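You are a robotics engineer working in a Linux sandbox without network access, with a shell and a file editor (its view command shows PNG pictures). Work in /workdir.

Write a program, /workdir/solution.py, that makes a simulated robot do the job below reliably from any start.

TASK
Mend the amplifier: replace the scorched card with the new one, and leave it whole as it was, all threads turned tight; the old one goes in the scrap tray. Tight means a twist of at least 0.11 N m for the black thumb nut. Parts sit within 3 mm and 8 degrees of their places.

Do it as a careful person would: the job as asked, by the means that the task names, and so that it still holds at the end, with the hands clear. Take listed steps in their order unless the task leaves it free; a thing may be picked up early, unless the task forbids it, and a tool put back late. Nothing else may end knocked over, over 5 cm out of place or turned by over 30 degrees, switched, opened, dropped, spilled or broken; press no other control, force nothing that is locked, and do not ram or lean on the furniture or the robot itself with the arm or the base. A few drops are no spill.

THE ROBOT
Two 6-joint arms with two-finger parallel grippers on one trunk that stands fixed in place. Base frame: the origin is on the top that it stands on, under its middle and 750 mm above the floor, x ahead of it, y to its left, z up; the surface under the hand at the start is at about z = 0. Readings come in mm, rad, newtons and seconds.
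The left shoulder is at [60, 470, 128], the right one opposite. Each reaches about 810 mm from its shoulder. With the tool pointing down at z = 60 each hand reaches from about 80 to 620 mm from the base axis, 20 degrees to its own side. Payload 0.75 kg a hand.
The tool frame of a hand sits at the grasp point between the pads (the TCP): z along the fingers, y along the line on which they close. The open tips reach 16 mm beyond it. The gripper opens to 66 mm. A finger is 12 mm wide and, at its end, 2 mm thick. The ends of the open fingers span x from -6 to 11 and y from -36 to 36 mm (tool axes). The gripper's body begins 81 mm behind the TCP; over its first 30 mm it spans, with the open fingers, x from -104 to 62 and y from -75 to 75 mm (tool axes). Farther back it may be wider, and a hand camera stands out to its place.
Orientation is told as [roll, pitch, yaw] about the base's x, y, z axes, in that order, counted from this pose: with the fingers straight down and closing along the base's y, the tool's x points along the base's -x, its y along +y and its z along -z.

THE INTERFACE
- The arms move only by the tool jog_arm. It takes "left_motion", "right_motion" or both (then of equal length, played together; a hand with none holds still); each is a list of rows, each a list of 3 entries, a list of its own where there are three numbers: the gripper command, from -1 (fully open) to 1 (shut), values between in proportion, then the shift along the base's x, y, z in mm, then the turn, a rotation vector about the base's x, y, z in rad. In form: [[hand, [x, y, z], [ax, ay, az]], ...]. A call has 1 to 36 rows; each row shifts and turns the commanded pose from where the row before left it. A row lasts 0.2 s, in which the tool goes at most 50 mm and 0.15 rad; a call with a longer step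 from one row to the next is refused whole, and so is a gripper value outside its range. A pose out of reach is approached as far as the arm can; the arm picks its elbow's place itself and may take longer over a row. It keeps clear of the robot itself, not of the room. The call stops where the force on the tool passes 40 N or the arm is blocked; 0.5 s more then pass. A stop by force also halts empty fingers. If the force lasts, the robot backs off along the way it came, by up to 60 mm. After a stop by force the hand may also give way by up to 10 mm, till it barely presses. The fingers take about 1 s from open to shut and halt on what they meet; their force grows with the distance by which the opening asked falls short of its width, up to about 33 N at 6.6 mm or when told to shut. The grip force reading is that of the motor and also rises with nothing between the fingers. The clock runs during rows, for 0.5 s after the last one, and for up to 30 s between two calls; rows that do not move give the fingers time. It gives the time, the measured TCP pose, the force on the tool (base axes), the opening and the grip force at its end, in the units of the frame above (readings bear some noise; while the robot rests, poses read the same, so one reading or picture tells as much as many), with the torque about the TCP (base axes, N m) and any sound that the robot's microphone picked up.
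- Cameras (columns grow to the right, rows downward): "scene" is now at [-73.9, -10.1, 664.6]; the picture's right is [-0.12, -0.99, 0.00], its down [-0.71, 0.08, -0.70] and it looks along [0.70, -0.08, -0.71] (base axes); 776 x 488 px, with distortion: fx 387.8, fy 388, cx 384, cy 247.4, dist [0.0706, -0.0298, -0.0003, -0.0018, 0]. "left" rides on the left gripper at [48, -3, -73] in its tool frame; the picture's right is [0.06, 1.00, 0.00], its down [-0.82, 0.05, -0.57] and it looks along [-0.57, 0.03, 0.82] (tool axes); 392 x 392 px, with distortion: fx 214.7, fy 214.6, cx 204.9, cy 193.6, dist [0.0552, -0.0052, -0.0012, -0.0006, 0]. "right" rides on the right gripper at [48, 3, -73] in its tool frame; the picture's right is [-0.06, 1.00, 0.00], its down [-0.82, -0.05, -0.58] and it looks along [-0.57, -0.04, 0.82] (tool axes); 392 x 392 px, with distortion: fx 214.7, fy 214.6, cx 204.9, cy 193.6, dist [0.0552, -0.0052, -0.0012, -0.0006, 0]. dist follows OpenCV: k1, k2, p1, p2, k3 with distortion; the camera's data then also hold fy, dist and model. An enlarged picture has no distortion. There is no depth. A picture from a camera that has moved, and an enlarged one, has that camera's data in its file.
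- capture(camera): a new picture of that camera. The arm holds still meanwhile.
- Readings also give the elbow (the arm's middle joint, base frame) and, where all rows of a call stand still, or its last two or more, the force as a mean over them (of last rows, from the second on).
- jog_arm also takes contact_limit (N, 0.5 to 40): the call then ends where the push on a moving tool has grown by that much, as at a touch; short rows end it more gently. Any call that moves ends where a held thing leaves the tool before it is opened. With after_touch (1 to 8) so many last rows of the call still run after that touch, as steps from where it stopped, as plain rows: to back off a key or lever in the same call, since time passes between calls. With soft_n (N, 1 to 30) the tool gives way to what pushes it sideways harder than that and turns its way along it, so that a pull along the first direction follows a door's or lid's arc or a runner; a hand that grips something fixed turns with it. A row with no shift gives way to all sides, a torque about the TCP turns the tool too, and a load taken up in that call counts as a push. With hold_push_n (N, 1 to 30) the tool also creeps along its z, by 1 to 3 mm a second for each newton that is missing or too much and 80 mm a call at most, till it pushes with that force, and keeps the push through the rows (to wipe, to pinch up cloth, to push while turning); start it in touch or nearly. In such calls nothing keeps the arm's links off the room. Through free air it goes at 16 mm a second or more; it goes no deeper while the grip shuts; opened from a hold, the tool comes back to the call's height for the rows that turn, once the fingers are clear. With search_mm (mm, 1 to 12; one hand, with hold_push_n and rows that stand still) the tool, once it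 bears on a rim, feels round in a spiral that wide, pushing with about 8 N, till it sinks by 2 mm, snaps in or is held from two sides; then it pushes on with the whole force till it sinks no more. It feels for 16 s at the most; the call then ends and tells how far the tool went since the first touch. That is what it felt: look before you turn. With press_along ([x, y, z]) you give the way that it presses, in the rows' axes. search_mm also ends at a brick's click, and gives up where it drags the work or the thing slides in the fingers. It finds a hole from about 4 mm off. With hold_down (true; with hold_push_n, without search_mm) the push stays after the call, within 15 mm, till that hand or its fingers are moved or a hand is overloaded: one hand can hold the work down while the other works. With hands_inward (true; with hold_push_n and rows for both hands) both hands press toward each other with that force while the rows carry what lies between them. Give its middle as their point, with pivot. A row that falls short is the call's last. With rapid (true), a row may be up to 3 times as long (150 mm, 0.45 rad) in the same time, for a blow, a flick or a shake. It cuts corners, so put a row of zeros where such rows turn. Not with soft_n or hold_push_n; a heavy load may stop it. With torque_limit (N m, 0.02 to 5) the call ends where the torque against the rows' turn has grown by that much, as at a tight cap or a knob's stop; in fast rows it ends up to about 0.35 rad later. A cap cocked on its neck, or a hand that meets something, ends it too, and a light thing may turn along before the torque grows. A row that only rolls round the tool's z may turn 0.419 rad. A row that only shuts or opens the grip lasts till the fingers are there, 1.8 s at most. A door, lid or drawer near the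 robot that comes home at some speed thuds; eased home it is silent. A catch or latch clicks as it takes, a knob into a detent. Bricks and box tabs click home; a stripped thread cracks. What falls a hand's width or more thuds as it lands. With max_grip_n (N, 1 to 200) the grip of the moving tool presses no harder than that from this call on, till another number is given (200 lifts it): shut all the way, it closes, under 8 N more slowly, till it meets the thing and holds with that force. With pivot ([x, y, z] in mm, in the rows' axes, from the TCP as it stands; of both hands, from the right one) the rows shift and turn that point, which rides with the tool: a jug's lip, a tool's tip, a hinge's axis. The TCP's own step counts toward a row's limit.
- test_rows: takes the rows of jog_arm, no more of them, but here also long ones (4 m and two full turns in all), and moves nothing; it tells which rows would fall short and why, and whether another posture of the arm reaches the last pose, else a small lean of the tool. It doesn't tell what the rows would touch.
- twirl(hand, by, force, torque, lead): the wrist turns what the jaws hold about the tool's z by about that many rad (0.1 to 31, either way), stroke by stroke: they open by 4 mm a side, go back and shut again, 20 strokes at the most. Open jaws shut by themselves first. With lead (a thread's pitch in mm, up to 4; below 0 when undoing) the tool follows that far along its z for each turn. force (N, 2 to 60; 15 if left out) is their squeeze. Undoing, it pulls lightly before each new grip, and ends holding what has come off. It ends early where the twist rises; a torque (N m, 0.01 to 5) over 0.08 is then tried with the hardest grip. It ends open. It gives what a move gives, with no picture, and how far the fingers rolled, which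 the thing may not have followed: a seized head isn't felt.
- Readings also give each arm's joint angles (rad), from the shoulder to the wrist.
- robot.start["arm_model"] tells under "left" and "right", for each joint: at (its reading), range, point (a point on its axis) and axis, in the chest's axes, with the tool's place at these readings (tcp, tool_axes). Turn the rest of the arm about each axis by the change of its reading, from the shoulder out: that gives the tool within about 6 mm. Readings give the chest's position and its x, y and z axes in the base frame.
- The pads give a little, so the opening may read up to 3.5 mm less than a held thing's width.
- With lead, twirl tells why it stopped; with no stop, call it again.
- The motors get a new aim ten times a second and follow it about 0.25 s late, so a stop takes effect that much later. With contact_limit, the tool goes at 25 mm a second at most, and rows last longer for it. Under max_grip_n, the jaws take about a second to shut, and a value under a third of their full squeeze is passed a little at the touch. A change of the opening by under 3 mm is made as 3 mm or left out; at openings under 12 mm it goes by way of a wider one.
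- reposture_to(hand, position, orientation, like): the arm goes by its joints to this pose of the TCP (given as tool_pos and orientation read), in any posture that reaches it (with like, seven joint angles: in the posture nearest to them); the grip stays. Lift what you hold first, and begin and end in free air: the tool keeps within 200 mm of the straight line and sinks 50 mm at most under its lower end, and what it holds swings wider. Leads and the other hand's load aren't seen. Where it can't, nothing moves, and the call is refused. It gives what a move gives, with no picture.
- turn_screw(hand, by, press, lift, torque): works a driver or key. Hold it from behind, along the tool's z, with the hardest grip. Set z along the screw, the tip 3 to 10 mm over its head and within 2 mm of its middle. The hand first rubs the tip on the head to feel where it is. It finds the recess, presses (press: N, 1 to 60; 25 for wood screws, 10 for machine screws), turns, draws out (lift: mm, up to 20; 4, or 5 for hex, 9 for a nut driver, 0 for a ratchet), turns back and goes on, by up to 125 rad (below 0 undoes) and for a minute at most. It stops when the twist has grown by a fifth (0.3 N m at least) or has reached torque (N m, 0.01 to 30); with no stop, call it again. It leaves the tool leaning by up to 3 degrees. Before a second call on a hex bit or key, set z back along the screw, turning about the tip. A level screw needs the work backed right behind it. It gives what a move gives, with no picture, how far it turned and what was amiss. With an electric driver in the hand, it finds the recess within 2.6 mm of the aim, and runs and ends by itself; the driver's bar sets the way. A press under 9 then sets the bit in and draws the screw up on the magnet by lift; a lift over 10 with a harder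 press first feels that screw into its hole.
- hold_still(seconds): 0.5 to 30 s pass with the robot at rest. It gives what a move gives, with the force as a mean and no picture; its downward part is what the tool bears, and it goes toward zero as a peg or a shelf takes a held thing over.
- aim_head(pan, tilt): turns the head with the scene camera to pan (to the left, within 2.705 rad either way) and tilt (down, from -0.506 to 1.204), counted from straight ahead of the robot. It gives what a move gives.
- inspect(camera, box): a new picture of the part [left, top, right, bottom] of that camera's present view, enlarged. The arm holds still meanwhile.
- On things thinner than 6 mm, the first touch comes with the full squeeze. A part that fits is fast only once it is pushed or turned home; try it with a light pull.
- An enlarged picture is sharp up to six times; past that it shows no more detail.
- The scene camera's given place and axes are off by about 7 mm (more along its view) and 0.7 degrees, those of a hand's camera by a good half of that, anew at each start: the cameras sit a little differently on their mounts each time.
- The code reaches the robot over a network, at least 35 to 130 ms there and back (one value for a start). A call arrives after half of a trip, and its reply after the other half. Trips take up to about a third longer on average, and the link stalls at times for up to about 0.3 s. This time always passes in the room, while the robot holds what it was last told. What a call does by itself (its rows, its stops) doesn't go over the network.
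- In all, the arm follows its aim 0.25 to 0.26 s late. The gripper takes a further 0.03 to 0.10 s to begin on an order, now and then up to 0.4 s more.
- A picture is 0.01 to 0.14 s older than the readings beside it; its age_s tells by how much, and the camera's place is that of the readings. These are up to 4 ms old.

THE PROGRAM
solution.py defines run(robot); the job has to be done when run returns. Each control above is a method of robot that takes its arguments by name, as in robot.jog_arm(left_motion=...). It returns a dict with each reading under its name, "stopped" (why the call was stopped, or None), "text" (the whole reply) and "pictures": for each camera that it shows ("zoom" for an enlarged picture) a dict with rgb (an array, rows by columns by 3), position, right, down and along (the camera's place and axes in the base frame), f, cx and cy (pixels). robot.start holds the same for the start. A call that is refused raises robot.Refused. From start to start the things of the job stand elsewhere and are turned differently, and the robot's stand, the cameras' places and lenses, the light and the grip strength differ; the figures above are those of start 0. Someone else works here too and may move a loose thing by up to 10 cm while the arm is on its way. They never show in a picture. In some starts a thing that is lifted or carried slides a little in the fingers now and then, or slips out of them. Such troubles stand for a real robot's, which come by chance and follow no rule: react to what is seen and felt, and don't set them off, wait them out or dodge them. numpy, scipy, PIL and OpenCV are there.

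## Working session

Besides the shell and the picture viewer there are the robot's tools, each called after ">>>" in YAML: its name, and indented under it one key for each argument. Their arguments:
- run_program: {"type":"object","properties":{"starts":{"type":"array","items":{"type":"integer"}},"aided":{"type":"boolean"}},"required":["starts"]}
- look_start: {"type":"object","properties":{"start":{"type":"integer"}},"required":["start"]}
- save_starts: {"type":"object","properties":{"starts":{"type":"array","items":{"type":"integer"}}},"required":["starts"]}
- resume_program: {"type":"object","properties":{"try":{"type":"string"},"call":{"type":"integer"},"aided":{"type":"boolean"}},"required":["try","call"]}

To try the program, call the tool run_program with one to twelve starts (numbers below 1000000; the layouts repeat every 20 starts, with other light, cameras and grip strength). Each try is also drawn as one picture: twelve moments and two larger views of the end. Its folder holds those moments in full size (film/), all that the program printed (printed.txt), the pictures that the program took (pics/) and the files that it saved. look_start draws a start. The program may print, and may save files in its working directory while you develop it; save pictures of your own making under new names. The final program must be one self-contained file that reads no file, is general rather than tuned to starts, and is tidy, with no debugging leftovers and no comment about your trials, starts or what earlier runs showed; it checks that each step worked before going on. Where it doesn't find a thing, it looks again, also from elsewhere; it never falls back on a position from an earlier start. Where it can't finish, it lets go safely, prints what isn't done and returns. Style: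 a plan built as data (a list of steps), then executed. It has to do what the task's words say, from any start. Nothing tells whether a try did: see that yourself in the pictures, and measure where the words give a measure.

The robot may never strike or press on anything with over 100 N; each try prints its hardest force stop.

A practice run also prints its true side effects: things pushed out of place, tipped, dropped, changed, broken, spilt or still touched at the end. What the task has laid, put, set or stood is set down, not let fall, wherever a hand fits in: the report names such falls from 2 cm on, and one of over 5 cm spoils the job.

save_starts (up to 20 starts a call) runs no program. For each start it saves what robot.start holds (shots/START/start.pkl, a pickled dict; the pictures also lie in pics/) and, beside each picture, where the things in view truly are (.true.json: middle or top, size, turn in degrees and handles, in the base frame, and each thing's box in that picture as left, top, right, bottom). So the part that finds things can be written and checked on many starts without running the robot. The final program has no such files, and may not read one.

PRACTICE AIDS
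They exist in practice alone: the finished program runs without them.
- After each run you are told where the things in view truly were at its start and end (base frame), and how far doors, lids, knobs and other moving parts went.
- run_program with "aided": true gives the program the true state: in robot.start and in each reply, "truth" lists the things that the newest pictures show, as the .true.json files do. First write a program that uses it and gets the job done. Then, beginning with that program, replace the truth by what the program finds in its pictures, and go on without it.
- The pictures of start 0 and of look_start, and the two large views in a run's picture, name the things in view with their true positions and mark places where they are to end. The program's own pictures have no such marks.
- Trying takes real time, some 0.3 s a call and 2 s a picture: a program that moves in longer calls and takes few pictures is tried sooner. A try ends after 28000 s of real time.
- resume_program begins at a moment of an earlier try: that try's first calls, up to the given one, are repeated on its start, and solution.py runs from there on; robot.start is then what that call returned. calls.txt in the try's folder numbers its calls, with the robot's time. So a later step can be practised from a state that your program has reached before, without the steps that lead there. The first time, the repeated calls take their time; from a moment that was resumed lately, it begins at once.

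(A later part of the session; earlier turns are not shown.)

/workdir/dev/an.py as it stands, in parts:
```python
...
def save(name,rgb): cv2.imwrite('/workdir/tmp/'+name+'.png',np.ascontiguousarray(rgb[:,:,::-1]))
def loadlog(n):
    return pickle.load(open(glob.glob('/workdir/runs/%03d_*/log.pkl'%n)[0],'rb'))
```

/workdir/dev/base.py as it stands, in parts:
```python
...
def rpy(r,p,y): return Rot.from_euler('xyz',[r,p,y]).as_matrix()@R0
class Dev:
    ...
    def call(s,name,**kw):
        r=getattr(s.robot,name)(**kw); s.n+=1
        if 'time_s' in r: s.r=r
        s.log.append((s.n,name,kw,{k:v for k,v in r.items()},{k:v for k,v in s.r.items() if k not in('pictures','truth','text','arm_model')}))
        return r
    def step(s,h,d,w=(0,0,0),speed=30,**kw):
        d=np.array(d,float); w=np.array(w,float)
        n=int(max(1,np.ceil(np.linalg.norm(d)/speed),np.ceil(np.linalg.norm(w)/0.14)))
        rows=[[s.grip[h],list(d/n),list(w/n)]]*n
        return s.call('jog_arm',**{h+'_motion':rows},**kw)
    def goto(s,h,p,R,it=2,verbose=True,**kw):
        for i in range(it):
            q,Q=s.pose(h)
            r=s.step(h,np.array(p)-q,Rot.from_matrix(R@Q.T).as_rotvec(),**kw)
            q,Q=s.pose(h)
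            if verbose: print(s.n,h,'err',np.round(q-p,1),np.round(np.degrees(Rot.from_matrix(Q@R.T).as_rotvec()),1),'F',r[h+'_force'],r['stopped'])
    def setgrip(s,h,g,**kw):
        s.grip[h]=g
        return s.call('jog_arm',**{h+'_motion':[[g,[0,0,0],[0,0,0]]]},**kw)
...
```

View /workdir/tmp/r.png

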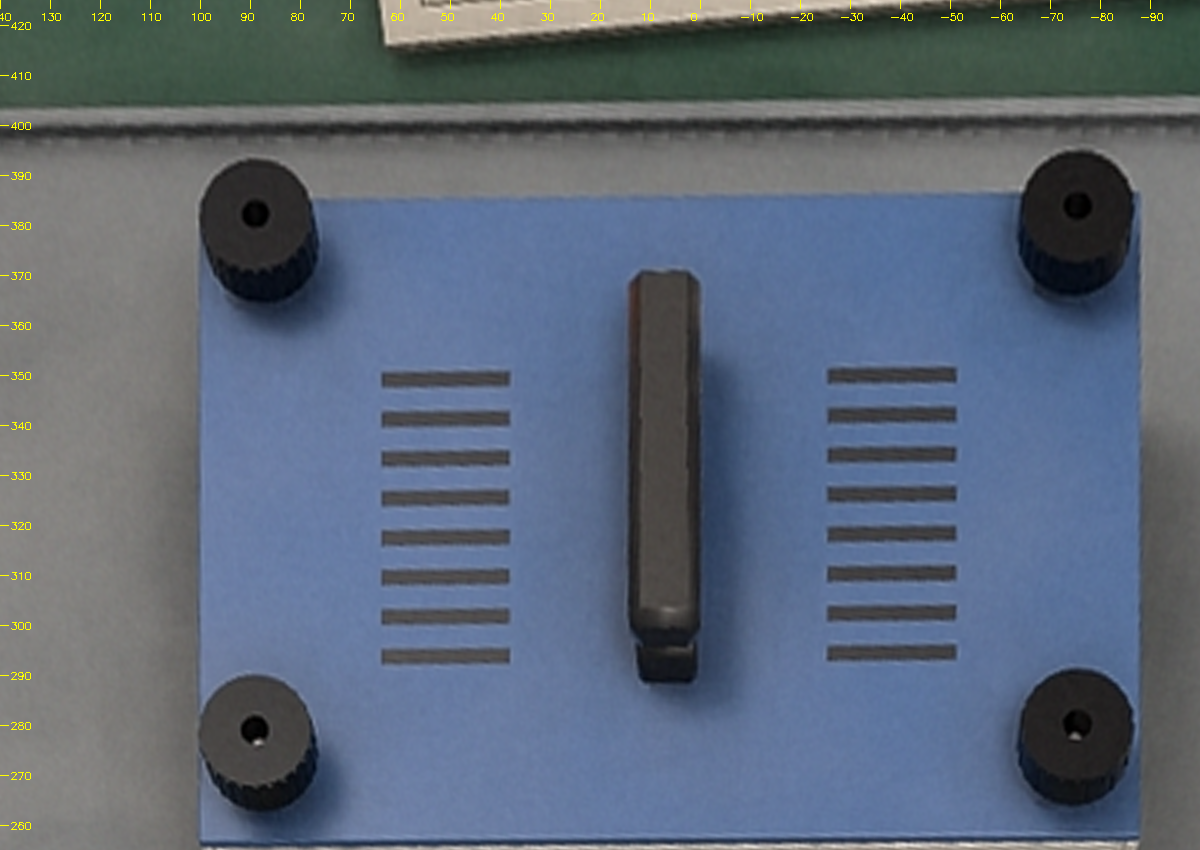

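```bash
cd /workdir && cat > dev/fit0.py <<'EOF'
import numpy as np, cv2
from scipy.spatial.transform import Rotation as Rot
def T(R=np.eye(3),t=(0,0,0)):
    M=np.eye(4); M[:3,:3]=R; M[:3,3]=t; return M
inv=np.linalg.inv
def tf(M,P): return np.asarray(P,float)@M[:3,:3].T+M[:3,3]
def rv(w): return Rot.from_rotvec(w).as_matrix()
def logR(R): return Rot.from_matrix(R[:3,:3]).as_rotvec()
class View:
    def __init__(s,pic):
        s.rgb=pic['rgb']; s.f=np.array([pic['f'],pic.get('fy',pic['f'])]); s.c=np.array([pic['cx'],pic['cy']])
        s.dist=np.array(pic.get('dist',np.zeros(5)),float)
        s.read=T(Rot.from_matrix(np.stack([pic['right'],pic['down'],pic['along']],1)).as_matrix(),pic['position'])
        s.cache={}
    def pix(s,P):
        z=np.maximum(P[...,2],1.); x,y=P[...,0]/z,P[...,1]/z
        k1,k2,p1,p2,k3=s.dist; r=np.minimum(x*x+y*y,2.2); g=1+r*(k1+r*(k2+r*k3))
        return np.stack([x*g+2*p1*x*y+p2*(r+2*x*x),y*g+p1*(r+2*y*y)+2*p2*x*y],-1)*s.f+s.c
    def chan(s,name,blur):
        if (name,blur) not in s.cache:
            im=cv2.GaussianBlur(s.rgb.astype(np.float32),(0,0),blur); r,g,b=im[...,0],im[...,1],im[...,2]; m=(r+g+b)/3
            s.cache[name,blur]={'light':lambda:np.log(m+40),'blue':lambda:(b-r)/(m+40)*1.5}[name]()
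        return s.cache[name,blur]
def sample(im,uv):
    uv=uv.astype(np.float32)
    return cv2.remap(im,uv[...,0],uv[...,1],cv2.INTER_LINEAR,borderMode=cv2.BORDER_REPLICATE)
def seg(a,b,inside,ch,step=3,trim=0.6):
    a,b=np.array(a,float),np.array(b,float); L=np.linalg.norm(b-a); t=(b-a)/L
    n=max(1,int(round(L/step)))
    return [(a+t*u,t,np.array(inside,float),ch) for u in (np.linspace(trim,L-trim,n) if n>1 else [L/2])]
def rect(cx,cy,z,hx,hy,sign,ch,step=3,trim=1):
    o=[]
    for s in (-1,1):
        o+=seg((cx+s*hx,cy-hy,z),(cx+s*hx,cy+hy,z),(-s*sign,0,0),ch,step,trim)+seg((cx-hx,cy+s*hy,z),(cx+hx,cy+s*hy,z),(0,-s*sign,0),ch,step,trim)
    return o
def pack(e): return [np.array([x[i] for x in e]) for i in range(4)]
def fit(v,M,model,mask=None,ranges=(25,14,8,5,3,3)):
    P,Tn,S,ch=model
    for rg in ranges:
        Pc=tf(M,P); uv=v.pix(Pc); t=v.pix(Pc+Tn@M[:3,:3].T*.3)-uv; t/=np.linalg.norm(t,axis=1)[:,None]+1e-9
        n=np.c_[-t[:,1],t[:,0]]; n*=np.sign(np.sum((v.pix(Pc+S@M[:3,:3].T*.3)-uv)*n,1))[:,None]
        H,W=v.rgb.shape[:2]
        ok=(Pc[:,2]>20)&(uv[:,0]>3)&(uv[:,0]<W-4)&(uv[:,1]>3)&(uv[:,1]<H-4)
        if mask is not None: ok&=sample(mask,uv[:,None])[:,0]<0.01
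        o=np.arange(-rg,rg+.01,.5); pts=uv[:,None]+o[None,:,None]*n[:,None]
        g=np.zeros(pts.shape[:2])
        for c in set(ch):
            k=ch==c; im=v.chan(c,0.8); g[k]=sample(im,pts[k]+n[k,None])-sample(im,pts[k]-n[k,None])
        j=np.clip(np.argmax(np.minimum(g,1)*np.exp(-.5*(o/rg*1.2)**2),1),1,len(o)-2); i=np.arange(len(j))
        a,b,c_=g[i,j-1],g[i,j],g[i,j+1]; d=o[j]+.5*np.clip(.5*(a-c_)/np.minimum(a-2*b+c_,-1e-6),-1,1)
        ok&=b>0.05; tgt=uv+d[:,None]*n
        for it in range(4):
            Pc=tf(M,P); uv=v.pix(Pc); r=np.sum((tgt-uv)*n,1)
            Jp=np.stack([np.sum((v.pix(Pc+e*.01)-uv)*n,1)/.01 for e in np.eye(3)],1)
            J=np.c_[np.cross(Pc,Jp),Jp]; w=ok/(1+(r/(rg*.15))**2)**2
            x=np.linalg.solve(J.T@(J*w[:,None])+np.diag([1e3]*3+[.05]*3),J.T@(w*r))
            M=T(rv(x[:3]),x[3:])@M
    good=ok&(abs(r)<1)
    return M,good,r,uv
def coarse(v,M,model,mask,rg=36):
    P,Tn,S,ch=model; best=(-1,M)
    G={c:(cv2.Sobel(v.chan(c,2),cv2.CV_32F,1,0)/8,cv2.Sobel(v.chan(c,2),cv2.CV_32F,0,1)/8) for c in set(ch)}
    H,W=v.rgb.shape[:2]
    a=np.arange(-rg,rg+1,3.)/215
    for roll in np.radians(np.arange(-6,7,2)):
      for dz in (-8,0,8):
        M1=T(rv([0,0,roll]),(0,0,dz))@M
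        Pc=tf(M1,P); uv=v.pix(Pc); t=v.pix(Pc+Tn@M1[:3,:3].T*.3)-uv; t/=np.linalg.norm(t,axis=1)[:,None]+1e-9
        n=np.c_[-t[:,1],t[:,0]]; n*=np.sign(np.sum((v.pix(Pc+S@M1[:3,:3].T*.3)-uv)*n,1))[:,None]
        sh=np.stack(np.meshgrid(a,a),-1).reshape(-1,2)*150
        pts=v.pix(Pc[:,None]+np.c_[sh,np.zeros(len(sh))][None])
        ok=(pts[...,0]>0)&(pts[...,0]<W-1)&(pts[...,1]>0)&(pts[...,1]<H-1)&(sample(mask,pts)<.01)
        g=np.zeros(pts.shape[:2])
        for c in G:
            k=ch==c; g[k]=sample(G[c][0],pts[k])*n[k,:1]+sample(G[c][1],pts[k])*n[k,1:]
        sc=(np.clip(g,-.03,.03)*ok).sum(0); j=sc.argmax()
        if sc[j]>best[0]: best=(sc[j],T(t=(*sh[j],0))@M1)
    return best[1]
lid=rect(0,0,66,65,95,1,'blue',3,2)
for sy in (-45,45):
    for x in range(-28,29,8): lid+=rect(x,sy,66.1,1.5,13,-1,'light',9,1.5)
LID=pack(lid)
EOF
cat > tmp/a2.py <<'EOF'
import sys; sys.path.insert(0,'/workdir/dev')
from an import loadlog, save
from fit0 import *
from base import rpy
start,log=loadlog(4)
ims=[]
for n,name,kw,r,rd in log:
    if name=='capture' and n<34:
        v=View(r['pictures']['left']); W=T(t=(340,20,0))
        mask=cv2.dilate((v.rgb.mean(2)<45).astype(np.float32),np.ones((7,7))); mask[:135]=0
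        M=coarse(v,inv(v.read)@W,LID,mask)
        M,good,res,uv=fit(v,M,LID,mask,ranges=(10,6,5,4,3,3))
        cam=W@inv(M); tool=T(rpy(*rd['left_orientation']),rd['left_tool_pos']); X=inv(tool)@v.read
        true=cam@inv(X)
        print(n,good.sum(),np.round(np.std(res[good]),2),'pos',np.round(tool[:3,3]),'dpos',np.round(true[:3,3]-tool[:3,3],1),'drot',np.round(np.degrees(logR(true@inv(tool))),1),'tool-frame',np.round(np.degrees(logR(inv(tool)@true)),1),np.round(tf(inv(tool),true[:3,3]),1),rd['left_joint angles'])
        im=v.rgb.copy()
        for p,g in zip(uv,good):
            if abs(p).max()<1000: cv2.circle(im,tuple(np.round(p).astype(int)),1,(0,255,0) if g else (255,0,0),-1)
        ims.append(im)
print(X)
save('m',np.vstack([np.hstack(ims[:4]),np.hstack(ims[4:8])]))
EOF
python3 tmp/a2.py
```

```text
5 184 0.25 pos [340. 100. 170.] dpos [ 2.5  0.3 -1.5] drot [ 0.8 -1.4 -3. ] tool-frame [-0.8 -1.4  3. ] [-2.5  0.3  1.5] [0.923, 0.372, 0.0, 1.253, 0.0, 1.518, 0.922]
9 165 0.31 pos [288. 101. 120.] dpos [ 4.2 -0.9  0. ] drot [ 2.  -0.1 -2.8] tool-frame [-2.  -0.1  2.8] [-4.2 -1.   0. ] [1.018, 0.295, 0.0, 1.539, -0.002, 1.306, 1.019]
13 79 0.27 pos [392. 100. 121.] dpos [ 1.9 -0.3 -0.3] drot [ 1.4 -1.6 -2.7] tool-frame [-1.4 -1.6  2.7] [-1.9 -0.2  0.3] [0.84, 0.513, 0.0, 1.19, -0.002, 1.438, 0.834]
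17 127 0.29 pos [394. 102. 119.] dpos [ 1.  -1.1 -0.6] drot [ 1.  -1.  -2.9] tool-frame [-1.4  0.   2.9] [-1.4 -0.   0.6] [0.834, 0.515, 0.0, 1.196, 0.0, 1.431, 0.035]
21 201 0.31 pos [392. 100. 118.] dpos [-0.8 -0.9 -2.2] drot [ 0.7 -0.5 -2.9] tool-frame [-0.5  0.7  2.9] [-0.9 -0.8  2.2] [0.84, 0.513, 0.0, 1.197, -0.002, 1.431, -0.731]
25 78 0.17 pos [392. 101. 120.] dpos [ 4.5  2.2 -1.8] drot [ 0.5 -0.1 -3.2] tool-frame [-0.3 -0.4  3.2] [-4.7 -1.7  1.8] [0.84, 0.51, 0.0, 1.199, 0.002, 1.429, 1.644]
29 185 0.24 pos [340.  39. 131.] dpos [ 3.1  0.8 -0.8] drot [ 0.5 -1.2 -3. ] tool-frame [-0.5 -1.2  3. ] [-3.1  0.8  0.8] [0.993, 0.578, 0.0, 1.045, 0.0, 1.515, 0.986]
33 165 0.26 pos [339.  19. 130.] dpos [ 2.2  0.9 -2. ] drot [ 0.4 -2.1 -3.1] tool-frame [-0.4 -0.9  3.6] [-2.2  1.5  1.6] [0.937, 0.428, 0.0, 1.342, 0.237, 1.094, 0.855]
[[  0.06  -0.82  -0.57  47.44]
 [  1.     0.05   0.04  -3.76]
 [ -0.    -0.57   0.82 -73.82]
 [  0.     0.     0.     1.  ]]
```

View /workdir/tmp/m.png

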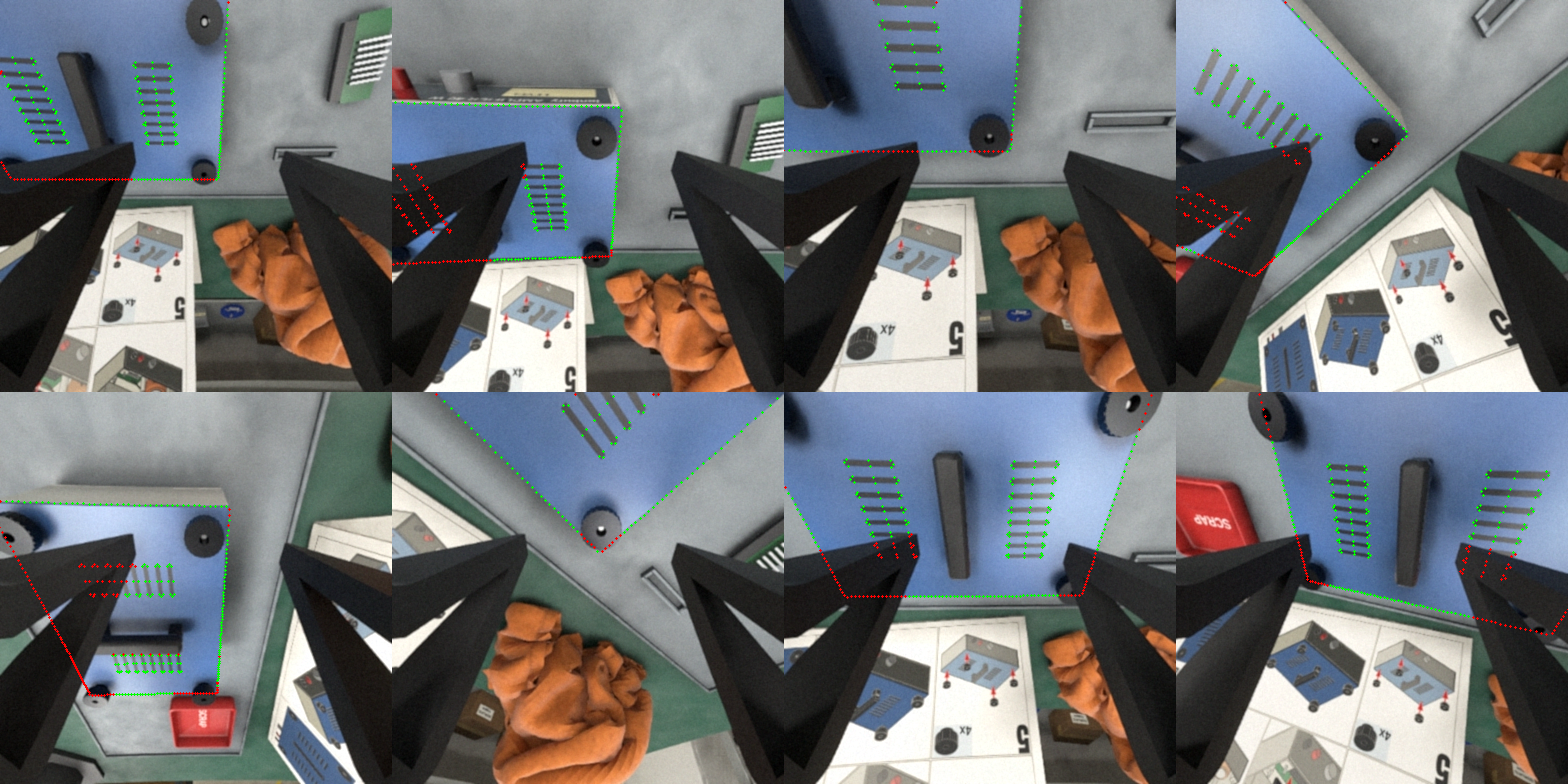

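```bash
cd /workdir && cat > tmp/a3.py <<'EOF'
import sys; sys.path.insert(0,'/workdir/dev')
from an import loadlog, save
from fit0 import *
from base import rpy
import pickle
np.set_printoptions(precision=2,suppress=True,linewidth=150)
rows={'left':[],'right':[]}
for s in range(20):
    d=pickle.load(open(f'shots/{s}/start.pkl','rb'))
    o=[]
    for h in ('left','right'):
        v=View(d['pictures'][h]); tool=T(rpy(*d[h+'_orientation']),d[h+'_tool_pos']); X=inv(tool)@v.read
        o.append(f"{X[:3,3]} {np.degrees(logR(X))} f{v.f[0]} c{v.c}")
        im=cv2.resize(v.rgb[120:200,100:310],None,fx=2,fy=2,interpolation=cv2.INTER_CUBIC)
        for P in ([6,33,16],[-6,33,16],[6,-33,16],[-6,-33,16]):
            p=(v.pix(tf(inv(X),P))-[100,120]+.5)*2-.5; cv2.circle(im,tuple(np.round(p).astype(int)),2,(255,0,0),-1)
        rows[h].append(im)
    if s<8: print(s,*o, d['pictures']['scene']['f'],d['pictures']['scene']['position'])
save('m',np.hstack([np.vstack(rows[h][i:i+6]) for h in rows for i in (0,6)]))
EOF
python3 tmp/a3.py
```

```text
0 [ 48.27  -3.38 -73.99] [-28.05 -26.44  83.6 ] f214.7 c[204.9 193.6] [ 47.31   1.79 -73.28] [-26.83 -28.65  90.19] f214.7 c[204.9 193.6] 387.8 [-73.9 -10.1 664.6]
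1 [ 47.87  -2.41 -73.38] [-28.12 -26.39  83.66] f214.7 c[204.9 193.6] [ 48.5    2.54 -73.39] [-26.8  -28.43  90.22] f214.7 c[204.9 193.6] 384.6 [-77.8  10.8 658.8]
2 [ 48.11  -3.06 -73.59] [-28.04 -26.5   83.55] f214.7 c[204.9 193.6] [ 46.61   2.4  -73.41] [-26.83 -28.52  90.08] f214.7 c[204.9 193.6] 343.7 [-89.6  12.8 645.3]
3 [ 47.41  -3.16 -73.5 ] [-28.12 -26.59  83.61] f214.7 c[204.9 193.6] [ 47.4    3.16 -73.1 ] [-26.93 -28.62  90.25] f214.7 c[204.9 193.6] 347.9 [-86.4  -6.  647.6]
4 [ 47.86  -3.17 -73.42] [-28.01 -26.6   83.64] f214.7 c[204.9 193.6] [ 47.21   2.96 -73.1 ] [-26.9  -28.57  90.19] f214.7 c[204.9 193.6] 323.5 [-78.5  -6.  651.3]
5 [ 47.72  -3.35 -73.9 ] [-28.08 -26.33  83.72] f214.7 c[204.9 193.6] [ 47.09   3.59 -73.41] [-26.84 -28.43  90.35] f214.7 c[204.9 193.6] 331.6 [-76.4  -9.4 660.5]
6 [ 48.11  -2.45 -73.68] [-28.15 -26.55  83.58] f214.7 c[204.9 193.6] [ 48.4    3.04 -73.19] [-26.86 -28.6   90.11] f214.7 c[204.9 193.6] 390.2 [-77.5 -13.9 660. ]
7 [ 48.41  -2.68 -73.59] [-28.12 -26.35  83.69] f214.7 c[204.9 193.6] [ 48.17   2.19 -73.28] [-26.9  -28.48  90.22] f214.7 c[204.9 193.6] 350.9 [-90.4  -3.9 643.5]
```

View /workdir/tmp/m.png

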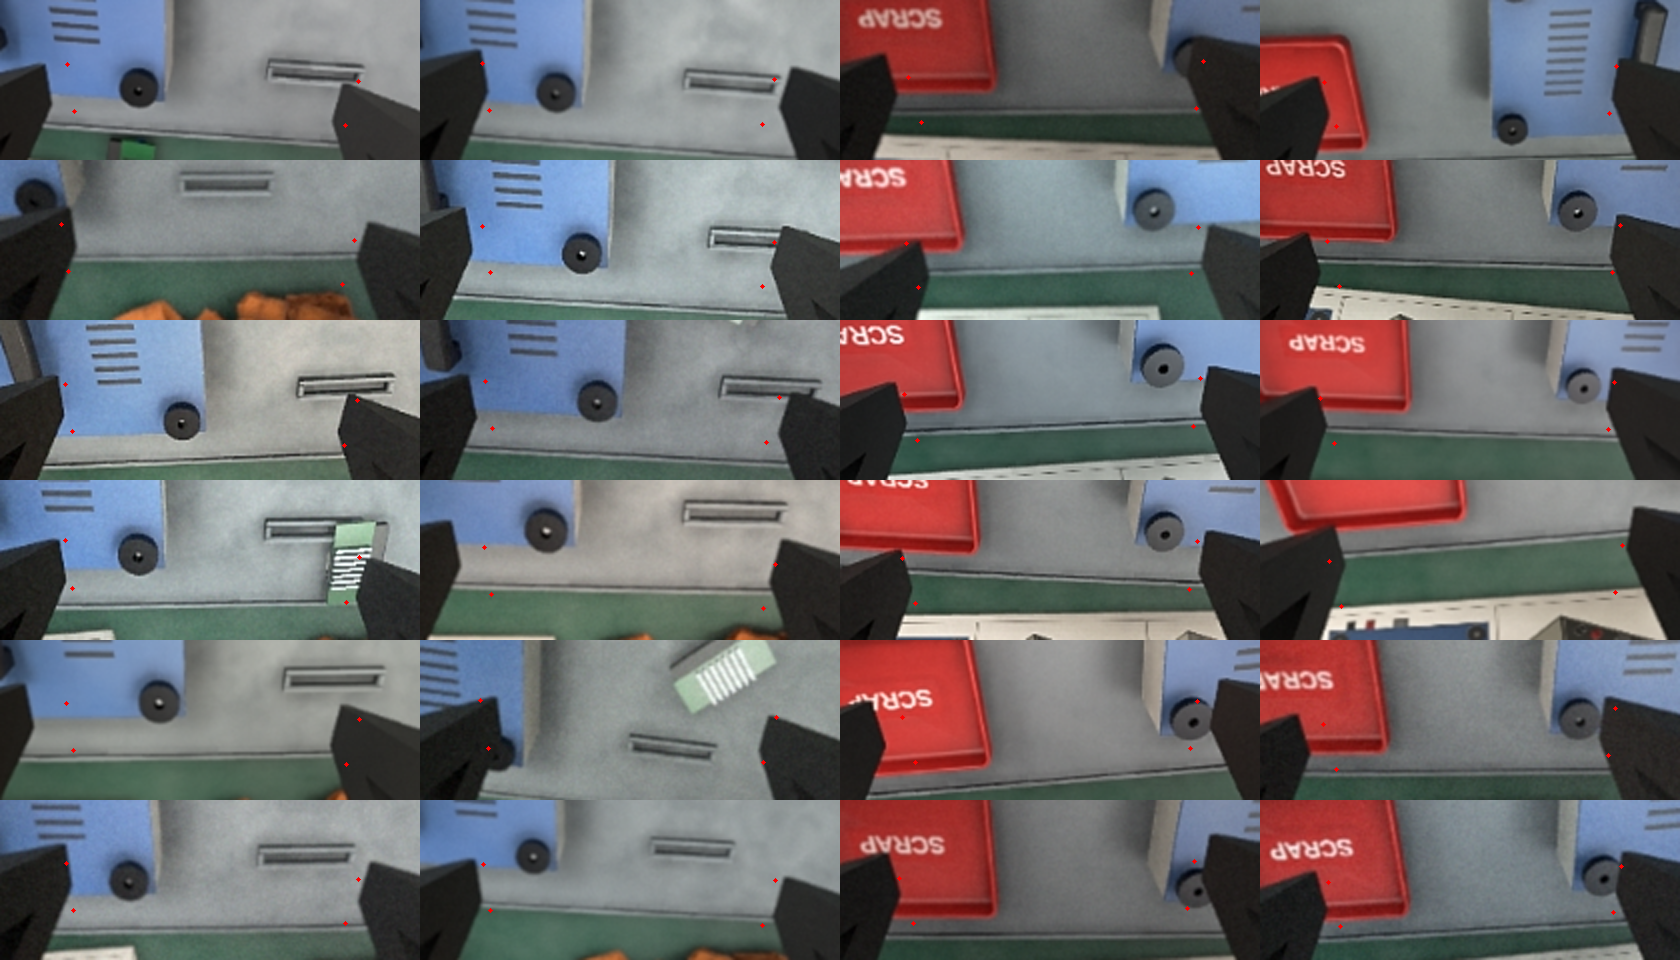

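```bash
cd /workdir && cat > dev/e2.py <<'EOF'
def run(robot):
    D=Dev(robot)
    try:
        y0=[t for t in robot.start['truth'] if t['name']=='amplifier lid'][0]['centre'][1]
        D.step('right',[-50,-150,0]); D.step('left',[-50,150,0])
        for h,sg in (('left',1),('right',-1)):
            D.grip[h]=-1
            D.goto(h,(230,y0+sg*340,60),rpy(0,0,0),it=1,verbose=False)
            for g in (-1,-0.3,0.4):
                r=D.setgrip(h,g)
                D.call('capture',camera=h)
                D.call('inspect',camera=h,box=[110,100,300,290])
            D.grip[h]=-1
            D.step(h,[0,0,100])
            D.goto(h,(320,y0+sg*60,140),rpy(0,0,-sg*0.0),it=2,verbose=False)
            D.call('capture',camera=h)
            for k in range(4):
                D.step(h,[0,0,0],[0,0,-sg*0.7])
                D.call('capture',camera=h)
            D.goto(h,(250,y0+sg*300,200),rpy(0,0,0),it=1,verbose=False)
    finally:
        D.save()
EOF
cat dev/base.py dev/e2.py > solution.py
```

```text
(no output)
```

>>> run_program:
  starts: [5,6,7]
  aided: true

```text
start 5: the program ran to its end; ended at 46 s after 48 calls; force stops 0; side effects: none; picture: runs/005_start5/film.png
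truly, at the start (base frame, mm): amplifier lid middle [340.0, 20.0, 76.0], turned -90.0 degrees; new card middle [315.0, 237.0, 14.0], turned -171.0 degrees; black thumb nut middle [289.0, 101.0, 73.0], turned -90.0 degrees; black thumb nut middle [391.0, 101.0, 73.0], turned -90.0 degrees; black thumb nut middle [289.0, -61.0, 73.0], turned -90.0 degrees; black thumb nut middle [391.0, -61.0, 73.0], turned -90.0 degrees; scrap top [390.0, -250.0, 9.0], turned -90.0 degrees; bench amplifier middle [335.0, 20.0, 40.0], turned -90.0 degrees; scrap tray middle [390.0, -250.0, 16.0], turned -90.0 degrees; repair tray middle [330.0, 20.0, 7.0], turned -90.0 degrees; amplifier leaflet middle [597.0, -117.0, 133.0], turned -86.0 degrees; team t-shirt middle [602.0, 262.0, 44.0], its own corners (two of the hem, then the upper outer ends) [[509.0, 255.0, 3.0], [612.0, 281.0, 2.0], [521.0, 138.0, 12.0], [534.0, 322.0, 1.0]], the middle of its top edge [711.0, 231.0, 4.0], 12% lying open
truly, at the end (base frame, mm): amplifier lid middle [340.0, 20.0, 76.0], turned -90.0 degrees; new card middle [315.0, 237.0, 14.0], turned -171.0 degrees; black thumb nut middle [289.0, 101.0, 73.0], turned -90.0 degrees; black thumb nut middle [391.0, 101.0, 73.0], turned -90.0 degrees; black thumb nut middle [289.0, -61.0, 73.0], turned -90.0 degrees; black thumb nut middle [391.0, -61.0, 73.0], turned -90.0 degrees; scrap top [390.0, -250.0, 9.0], turned -90.0 degrees; scrap tray middle [390.0, -250.0, 16.0], turned -90.0 degrees; bench amplifier middle [335.0, 20.0, 40.0], turned -90.0 degrees; repair tray middle [330.0, 20.0, 7.0], turned -90.0 degrees; team t-shirt middle [602.0, 262.0, 44.0], its own corners (two of the hem, then the upper outer ends) [[509.0, 255.0, 3.0], [612.0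, 281.0, 2.0], [521.0, 138.0, 12.0], [534.0, 322.0, 1.0]], the middle of its top edge [711.0, 231.0, 4.0], 12% lying open; amplifier leaflet middle [597.0, -117.0, 133.0], turned -86.0 degrees

start 6: the program ran to its end; ended at 49 s after 48 calls; force stops 0; side effects: none; picture: runs/005_start6/film.png
truly, at the start (base frame, mm): amplifier lid middle [340.0, 20.0, 76.0], turned -90.0 degrees; new card middle [295.0, 247.0, 14.0], turned 7.0 degrees; black thumb nut middle [289.0, 101.0, 73.0], turned -90.0 degrees; black thumb nut middle [391.0, 101.0, 73.0], turned -90.0 degrees; black thumb nut middle [289.0, -61.0, 73.0], turned -90.0 degrees; black thumb nut middle [391.0, -61.0, 73.0], turned -90.0 degrees; scrap top [390.0, -250.0, 9.0], turned -90.0 degrees; bench amplifier middle [335.0, 20.0, 40.0], turned -90.0 degrees; repair tray middle [330.0, 20.0, 7.0], turned -90.0 degrees; scrap tray middle [390.0, -250.0, 16.0], turned -90.0 degrees; team t-shirt middle [602.0, 262.0, 44.0], its own corners (two of the hem, then the upper outer ends) [[509.0, 255.0, 3.0], [612.0, 281.0, 2.0], [521.0, 138.0, 12.0], [534.0, 322.0, 1.0]], the middle of its top edge [711.0, 231.0, 4.0], 12% lying open; amplifier leaflet middle [602.0, -153.0, 133.0], turned -88.0 degrees
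truly, at the end (base frame, mm): amplifier lid middle [340.0, 20.0, 76.0], turned -90.0 degrees; new card middle [295.0, 247.0, 14.0], turned 7.0 degrees; black thumb nut middle [289.0, 101.0, 73.0], turned -90.0 degrees; black thumb nut middle [391.0, 101.0, 73.0], turned -90.0 degrees; black thumb nut middle [289.0, -61.0, 73.0], turned -90.0 degrees; black thumb nut middle [391.0, -61.0, 73.0], turned -90.0 degrees; scrap top [390.0, -250.0, 9.0], turned -90.0 degrees; scrap tray middle [390.0, -250.0, 16.0], turned -90.0 degrees; bench amplifier middle [335.0, 20.0, 40.0], turned -90.0 degrees; repair tray middle [330.0, 20.0, 7.0], turned -90.0 degrees; amplifier leaflet middle [602.0, -153.0, 133.0], turned -88.0 degrees; team t-shirt middle [602.0, 262.0, 44.0], its own corners (two of the hem, then the upper outer ends) [[509.0, 255.0, 3.0], [612.0, 281.0, 2.0], [521.0, 138.0, 12.0], [534.0, 322.0, 1.0]], the middle of its top edge [711.0, 231.0, 4.0], 12% lying open

start 7: the program ran to its end; ended at 48 s after 48 calls; force stops 0; side effects: none; picture: runs/005_start7/film.png
truly, at the start (base frame, mm): amplifier lid middle [340.0, 20.0, 76.0], turned -90.0 degrees; new card middle [316.0, 237.0, 14.0], turned 73.0 degrees; black thumb nut middle [289.0, 101.0, 73.0], turned -90.0 degrees; black thumb nut middle [391.0, 101.0, 73.0], turned -90.0 degrees; black thumb nut middle [289.0, -61.0, 73.0], turned -90.0 degrees; black thumb nut middle [391.0, -61.0, 73.0], turned -90.0 degrees; scrap top [390.0, -250.0, 9.0], turned -90.0 degrees; bench amplifier middle [335.0, 20.0, 40.0], turned -90.0 degrees; repair tray middle [330.0, 20.0, 7.0], turned -90.0 degrees; scrap tray middle [390.0, -250.0, 16.0], turned -90.0 degrees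; amplifier leaflet middle [599.0, -198.0, 133.0], turned -94.0 degrees; team t-shirt middle [602.0, 262.0, 44.0], its own corners (two of the hem, then the upper outer ends) [[509.0, 255.0, 3.0], [612.0, 281.0, 2.0], [521.0, 138.0, 12.0], [534.0, 322.0, 1.0]], the middle of its top edge [711.0, 231.0, 4.0], 12% lying open
truly, at the end (base frame, mm): amplifier lid middle [340.0, 20.0, 76.0], turned -90.0 degrees; new card middle [316.0, 237.0, 14.0], turned 73.0 degrees; black thumb nut middle [289.0, 101.0, 73.0], turned -90.0 degrees; black thumb nut middle [391.0, 101.0, 73.0], turned -90.0 degrees; black thumb nut middle [289.0, -61.0, 73.0], turned -90.0 degrees; black thumb nut middle [391.0, -61.0, 73.0], turned -90.0 degrees; scrap top [390.0, -250.0, 9.0], turned -90.0 degrees; scrap tray middle [390.0, -250.0, 16.0], turned -90.0 degrees; bench amplifier middle [335.0, 20.0, 40.0], turned -90.0 degrees; repair tray middle [330.0, 20.0, 7.0], turned -90.0 degrees; amplifier leaflet middle [599.0, -198.0, 133.0], turned -94.0 degrees; team t-shirt middle [602.0, 262.0, 44.0], its own corners (two of the hem, then the upper outer ends) [[509.0, 255.0, 3.0], [612.0, 281.0, 2.0], [521.0, 138.0, 12.0], [534.0, 322.0, 1.0]], the middle of its top edge [711.0, 231.0, 4.0], 12% lying open
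```

```bash
cd /workdir; ls runs; ls runs/005*/pics | grep png | tr '\n' ' '
```

```text
002_start5
003_start5
004_start5
005_start5
005_start6
005_start7
000_left.png 000_right.png 000_scene.png 006_left.png 007_zoom.png 009_left.png 010_zoom.png 012_left.png 013_zoom.png 018_left.png 020_left.png 022_left.png 025_left.png 027_left.png 032_right.png 033_zoom.png 035_right.png 036_zoom.png 039_right.png 040_zoom.png 044_right.png 047_right.png 049_right.png 051_right.png 053_right.png 000_left.png 000_right.png 000_scene.png 006_left.png 007_zoom.png 009_left.png 010_zoom.png 012_left.png 013_zoom.png 018_left.png 021_left.png 023_left.png 025_left.png 028_left.png 033_right.png 034_zoom.png 036_right.png 037_zoom.png 039_right.png 040_zoom.png 045_right.png 048_right.png 050_right.png 052_right.png 055_right.png 000_left.png 000_right.png 000_scene.png 006_left.png 007_zoom.png 009_left.png 010_zoom.png 012_left.png 013_zoom.png 018_left.png 021_left.png 023_left.png 025_left.png 028_left.png 033_right.png 034_zoom.png 036_right.png 037_zoom.png 039_right.png 040_zoom.png 045_right.png 047_right.png 049_right.png 052_right.png 054_right.png 
```

```bash
cd /workdir && cat >> dev/an.py <<'EOF'
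def loadlog(n,start='*'):
    return pickle.load(open(glob.glob('/workdir/runs/%03d_start%s/log.pkl'%(n,start))[0],'rb'))
def gam(im,g=0.55): return (255*(im/255.)**g).astype(np.uint8)
def up(im,k): return cv2.resize(im,None,fx=k,fy=k,interpolation=cv2.INTER_CUBIC)
EOF
cat > tmp/a4.py <<'EOF'
import sys; sys.path.insert(0,'/workdir/dev')
from an import *
start,log=loadlog(5,5)
z=[r['pictures']['zoom'] for n,name,kw,r,rd in log if name=='inspect']
print([(p['f'],p['cx'],p['cy']) for p in z])
save('m',np.hstack([up(gam(z[0]['rgb']),2),up(gam(z[2]['rgb']),2)]))
EOF
python3 tmp/a4.py
```

```text
[(447.3, 195.6, 192.8), (447.3, 195.6, 192.8), (447.3, 195.6, 192.8), (447.3, 195.6, 192.8), (447.3, 195.6, 192.8), (447.3, 195.6, 192.8)]
```

View /workdir/tmp/m.png

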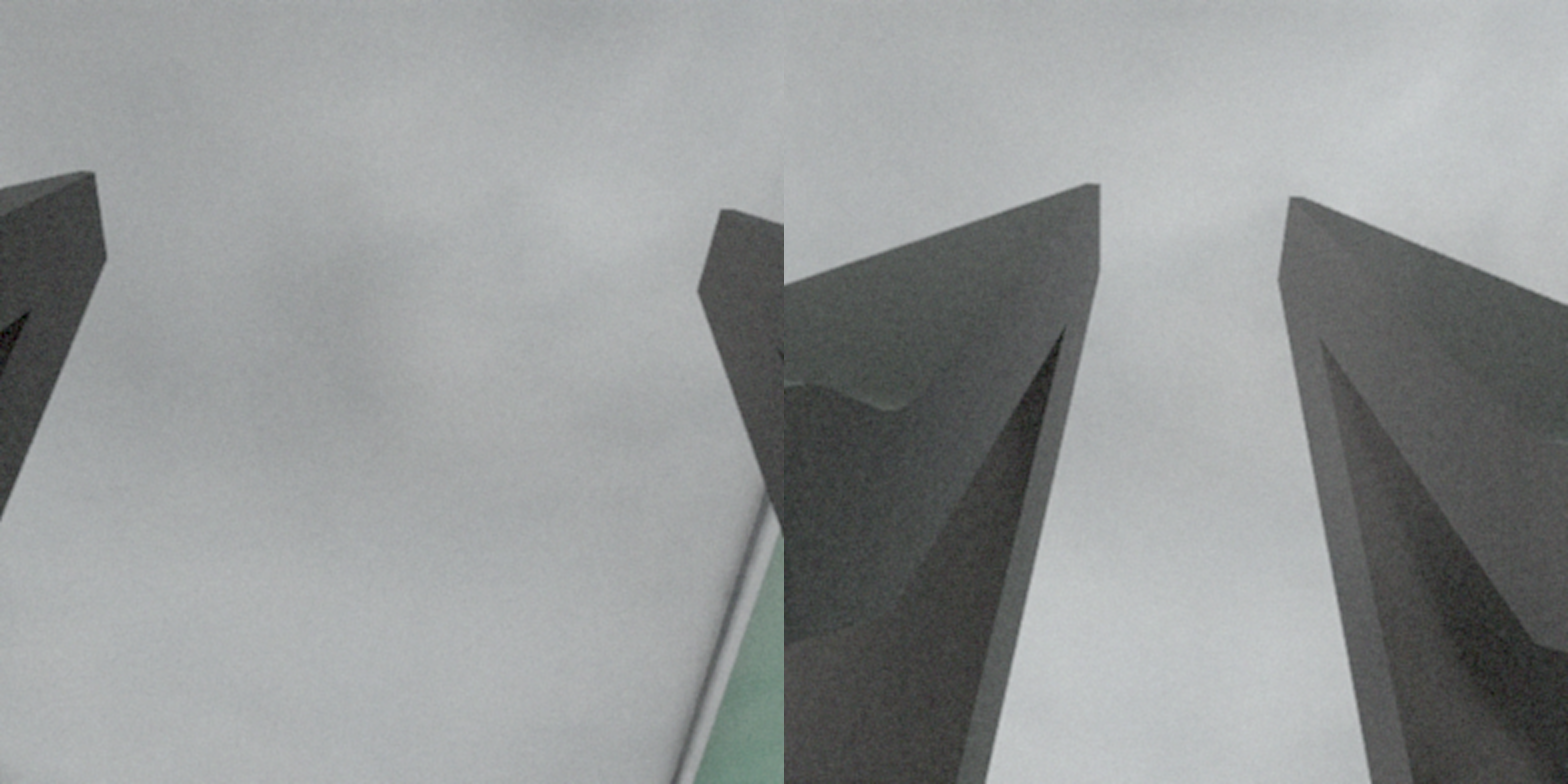

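```bash
cd /workdir && cat > tmp/a5.py <<'EOF'
import sys; sys.path.insert(0,'/workdir/dev')
from an import loadlog, save
from fit0 import *
from base import rpy
from scipy.optimize import least_squares
np.set_printoptions(precision=2,suppress=True,linewidth=150)
cams=[]
for st in (5,6,7):
    start,log=loadlog(5,st)
    for h in ('left','right'):
        Z=[(View(r['pictures']['zoom']),rd) for n,name,kw,r,rd in log if name=='inspect' and kw['camera']==h]
        C=[(View(r['pictures'][h]),rd) for n,name,kw,r,rd in log if name=='capture' and kw['camera']==h][3:]
        tool=lambda rd:T(rpy(*rd[h+'_orientation']),rd[h+'_tool_pos'])
        Xs=[inv(tool(rd))@v.read for v,rd in Z+C]
        X0=T(Rot.from_matrix([x[:3,:3] for x in Xs]).mean().as_matrix(),np.mean([x[:3,3] for x in Xs],0))
        W=T(t=(340,20,0)); obs=[]
        for v,rd in C:
            mask=cv2.dilate((v.rgb.mean(2)<50).astype(np.float32),np.ones((7,7))); mask[:130]=0
            M=coarse(v,inv(v.read)@W,LID,mask)
            M,good,res,uv=fit(v,M,LID,mask,ranges=(10,6,5,4,3,3))
            obs.append((W@inv(M),tool(rd)))
        def f(x):
            E=T(rv(x[:3]),x[3:6]); X=T(rv([x[6],x[7],0]),[x[8],x[9],0])@X0; o=[]
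            c=T(t=obs[0][1][:3,3]); E=c@E@inv(c)
            for cam,tl in obs:
                D=inv(E@tl)@cam@inv(X); o+=list(D[:3,3])+list(np.degrees(logR(D)))
            return np.array(o+[x[6]*57,x[7]*57])
        s=least_squares(f,np.zeros(10))
        print(st,h,'X0',X0[:3,3],np.std([x[:3,3] for x in Xs],0),'E',np.degrees(s.x[:3]),s.x[3:6],'X',np.degrees(s.x[6:8]),s.x[8:],'rms',np.std(s.fun).round(2))
        data=[]
        for v,rd in Z:
            g=cv2.GaussianBlur(v.rgb.astype(np.float32).mean(2),(0,0),.8)
            thr=(np.percentile(g[:60],50)+np.percentile(g,3))/2*0.9
            u=cv2.resize(g,None,fx=4,fy=4,interpolation=cv2.INTER_LINEAR)
            cs=cv2.findContours((u<thr).astype(np.uint8),cv2.RETR_EXTERNAL,cv2.CHAIN_APPROX_NONE)[0]
            p=np.vstack([c[:,0] for c in cs if len(c)>600])[::8]/4+.125-.5
            p=p[(p[:,0]>3)&(p[:,0]<388)&(p[:,1]<235)]
            data.append((v,rd[h+'_finger_gap'],p))
        cams.append((X0,data,s.x[6:]))
def model(q,g):
    xa,xb,t,dx,dy,ex,ey,g0=q; o=[]
    for s in (-1,1):
        A=np.array([xa,s*(g/2+g0),16]); B=np.array([xb,s*(g/2+g0),16]); A2=A+[0,s*t,0]
        o+=[(A,B),(A,A2),(A2,A2+40*np.array([dx,s*dy,-1])),(B,B+40*np.array([ex,s*ey,-1]))]
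    return np.array(o)
def F(x):
    q=np.r_[x[:6],0,x[6]]; o=[]
    for i,(X0,data,he) in enumerate(cams):
        e=x[7+6*i:13+6*i]; X=T(rv(np.radians(e[:3])),e[3:])@X0
        for v,g,p in data:
            S=v.pix(tf(inv(X),model(q,g))); a,b=S[:,0],S[:,1]; d=b-a
            u=np.clip(((p[:,None]-a)*d).sum(-1)/(d*d).sum(-1),0,1); r=np.linalg.norm(p[:,None]-a-u[...,None]*d,axis=-1)
            j=r.argmin(1); k=np.arange(len(p)); w=p-a[j]
            o.append(r[k,j]*np.sign(w[:,0]*d[j,1]-w[:,1]*d[j,0]))
        o.append(e[:3]/.3*1.5); o.append(e[3:]/2.5)
    o.append([(x[0]+x[1])*30])
    return np.concatenate(o)
x=np.r_[6,-6,1.5,.3,.4,-.1,0,np.zeros(36)]
for sc in (10,3,1,.5): x=least_squares(F,x,loss='cauchy',f_scale=sc,max_nfev=25).x
print(x[:7],np.median(abs(F(x))))
for i,c in enumerate(cams): print(x[7+6*i:13+6*i],'wrist-turn:',np.degrees(c[2][:2]),c[2][2:])
EOF
time python3 tmp/a5.py
```

```text
5 left X0 [ 47.39  -2.95 -73.86] [0.32 0.52 0.12] E [ 0.99 -0.99 -2.94] [ 1.23  1.32 -1.54] X [ 0.06 -0.38] [-2.01 -1.05] rms 0.16
5 right X0 [ 47.16   2.77 -73.36] [0.5  0.63 0.16] E [1.26 0.02 2.55] [-1.71  4.5  -3.39] X [ 0.52 -0.66] [-4.97  0.55] rms 0.25
6 left X0 [ 47.85  -2.55 -73.66] [0.31 0.37 0.2 ] E [-0.89  1.87  2.05] [-1.35  2.37 -2.57] X [ 0.17 -0.14] [-1.83 -1.22] rms 0.15
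6 right X0 [ 48.04   3.16 -73.21] [0.6  0.3  0.16] E [0.3  0.01 0.42] [-0.83  1.3  -4.26] X [-0.34 -0.31] [0.85 0.2 ] rms 0.22
7 left X0 [ 48.09  -2.73 -73.52] [0.21 0.33 0.18] E [-2.61  1.75  0.75] [-3.83 -1.42 -5.08] X [-0.16 -0.4 ] [-3.3   1.51] rms 0.16
7 right X0 [ 48.17   2.58 -73.38] [0.31 0.51 0.25] E [-1.91 -0.62  3.53] [ 3.25 -2.22 -5.78] X [ 0.12 -0.71] [-1.01  1.97] rms 0.25
[ 5.15 -5.15  1.19  0.23  0.37 -0.1   0.41] 0.27634701921895766
[ 0.38 -0.35 -0.09 -4.74 -1.13 -0.  ] wrist-turn: [ 0.06 -0.38] [-2.01 -1.05]
[ 0.02 -0.76 -0.23 -7.72 -0.09  2.63] wrist-turn: [ 0.52 -0.66] [-4.97  0.55]
[ 0.47 -0.01  0.14 -4.74 -1.28  2.36] wrist-turn: [ 0.17 -0.14] [-1.83 -1.22]
[-0.69  0.02 -0.05 -1.99 -0.17 -0.17] wrist-turn: [-0.34 -0.31] [0.85 0.2 ]
[ 0.   -0.37 -0.29 -6.01  1.44  3.92] wrist-turn: [-0.16 -0.4 ] [-3.3   1.51]
[-0.31 -0.55 -0.04 -3.79  1.56  1.83] wrist-turn: [ 0.12 -0.71] [-1.01  1.97]
real	0m23.355s
user	0m31.153s
sys	0m0.796s
```

```bash
cd /workdir && cat >> dev/fit0.py <<'EOF'
def finger_model(gap,x0=2.75):
    o=[]
    for s in (-1,1):
        y=s*(gap/2+.41); A=np.array([x0+5.15,y,16]); B=np.array([x0-5.15,y,16]); A2=A+[0,s*1.19,0]
        o+=seg(A,B,(0,0,-1),'light',.8,.8) if gap>30 else seg(A,B,(0,s,0),'light',.8,.8)
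        o+=seg(A2,A2+25*np.array([.23,s*.37,-1]),(-1,0,0),'light',1.5,1)+seg(B,B+25*np.array([-.1,0,-1]),(0,s,0),'light',1.5,1)
    P,Tn,S,ch=pack(o); return P,Tn,-S,ch
def handeye(v,X0,gap):
    P,Tn,S,ch=model=finger_model(gap); M=inv(X0); k=v.f[0]/215
    gx,gy=(cv2.Sobel(v.chan('light',1.5*k),cv2.CV_32F,*d)/8*k for d in ((1,0),(0,1)))
    Pc=tf(M,P); uv=v.pix(Pc); t=v.pix(Pc+Tn@M[:3,:3].T*.3)-uv; t/=np.linalg.norm(t,axis=1)[:,None]
    n=np.c_[-t[:,1],t[:,0]]; n*=np.sign(np.sum((v.pix(Pc+S@M[:3,:3].T*.3)-uv)*n,1))[:,None]
    sh=np.stack(np.meshgrid(np.arange(-9,9.1,.75),np.arange(-9,9.1,.75),np.arange(-9,9.1,1.5)),-1).reshape(-1,3)
    pts=v.pix(Pc[:,None]+sh[None]); g=sample(gx,pts)*n[:,:1]+sample(gy,pts)*n[:,1:]
    M=T(t=sh[np.clip(g,-.1,.1).sum(0).argmax()])@M
    for rg in (4*k,3*k,2*k):
        Pc=tf(M,P); uv=v.pix(Pc); o=np.arange(-rg,rg+.01,.25); pts=uv[:,None]+o[None,:,None]*n[:,None]
        im=cv2.GaussianBlur(v.rgb.astype(np.float32).mean(2),(0,0),.8)
        g=sample(im,pts+n[:,None])-sample(im,pts-n[:,None]); d=o[g.argmax(1)]; tgt=uv+d[:,None]*n
        for it in range(3):
            Pc=tf(M,P); uv=v.pix(Pc); r=np.sum((tgt-uv)*n,1)
            J=np.stack([np.sum((v.pix(Pc+e*.01)-uv)*n,1)/.01 for e in np.eye(3)],1); w=1/(1+(r/(rg*.2))**2)**2
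            M=T(t=np.linalg.solve(J.T@(J*w[:,None]),J.T@(w*r)))@M
    return inv(M),np.mean(abs(r)<k*.7)
EOF
cat > tmp/a6.py <<'EOF'
import sys; sys.path.insert(0,'/workdir/dev')
from fit0 import *
from base import rpy
import pickle
np.set_printoptions(precision=2,suppress=True,linewidth=150)
for h in ('left','right'):
    o=[];xs=[]
    for s in range(20):
        d=pickle.load(open(f'shots/{s}/start.pkl','rb'))
        v=View(d['pictures'][h]); tool=T(rpy(*d[h+'_orientation']),d[h+'_tool_pos']); X0=inv(tool)@v.read
        X,q=handeye(v,X0,66); o.append(np.r_[X[:3,3],q]); xs.append(np.r_[X0[:3,3],np.degrees(logR(X0))])
    o=np.array(o); print(h,'given',np.mean(xs,0),np.std(xs,0),'\n fit',o.mean(0),o.std(0),o[5:8],o[:,3].min())
EOF
python3 tmp/a6.py
```

```text
left given [ 47.73  -2.89 -73.65 -28.05 -26.46  83.62] [0.54 0.4  0.18 0.07 0.07 0.05] 
 fit [ 47.02  -1.96 -72.3    0.7 ] [2.66 2.37 4.26 0.08] [[ 45.42  -4.35 -73.85   0.69]
 [ 45.88  -3.9  -71.54   0.84]
 [ 44.87  -1.39 -69.85   0.64]] 0.53125
right given [ 47.67   2.85 -73.25 -26.84 -28.53  90.19] [0.72 0.67 0.23 0.07 0.07 0.06] 
 fit [ 47.47   3.61 -73.92   0.71] [4.32 1.93 3.85 0.1 ] [[ 41.85   2.81 -70.43   0.66]
 [ 48.83   3.43 -73.08   0.69]
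 [ 46.99   4.42 -71.47   0.72]] 0.46875
```

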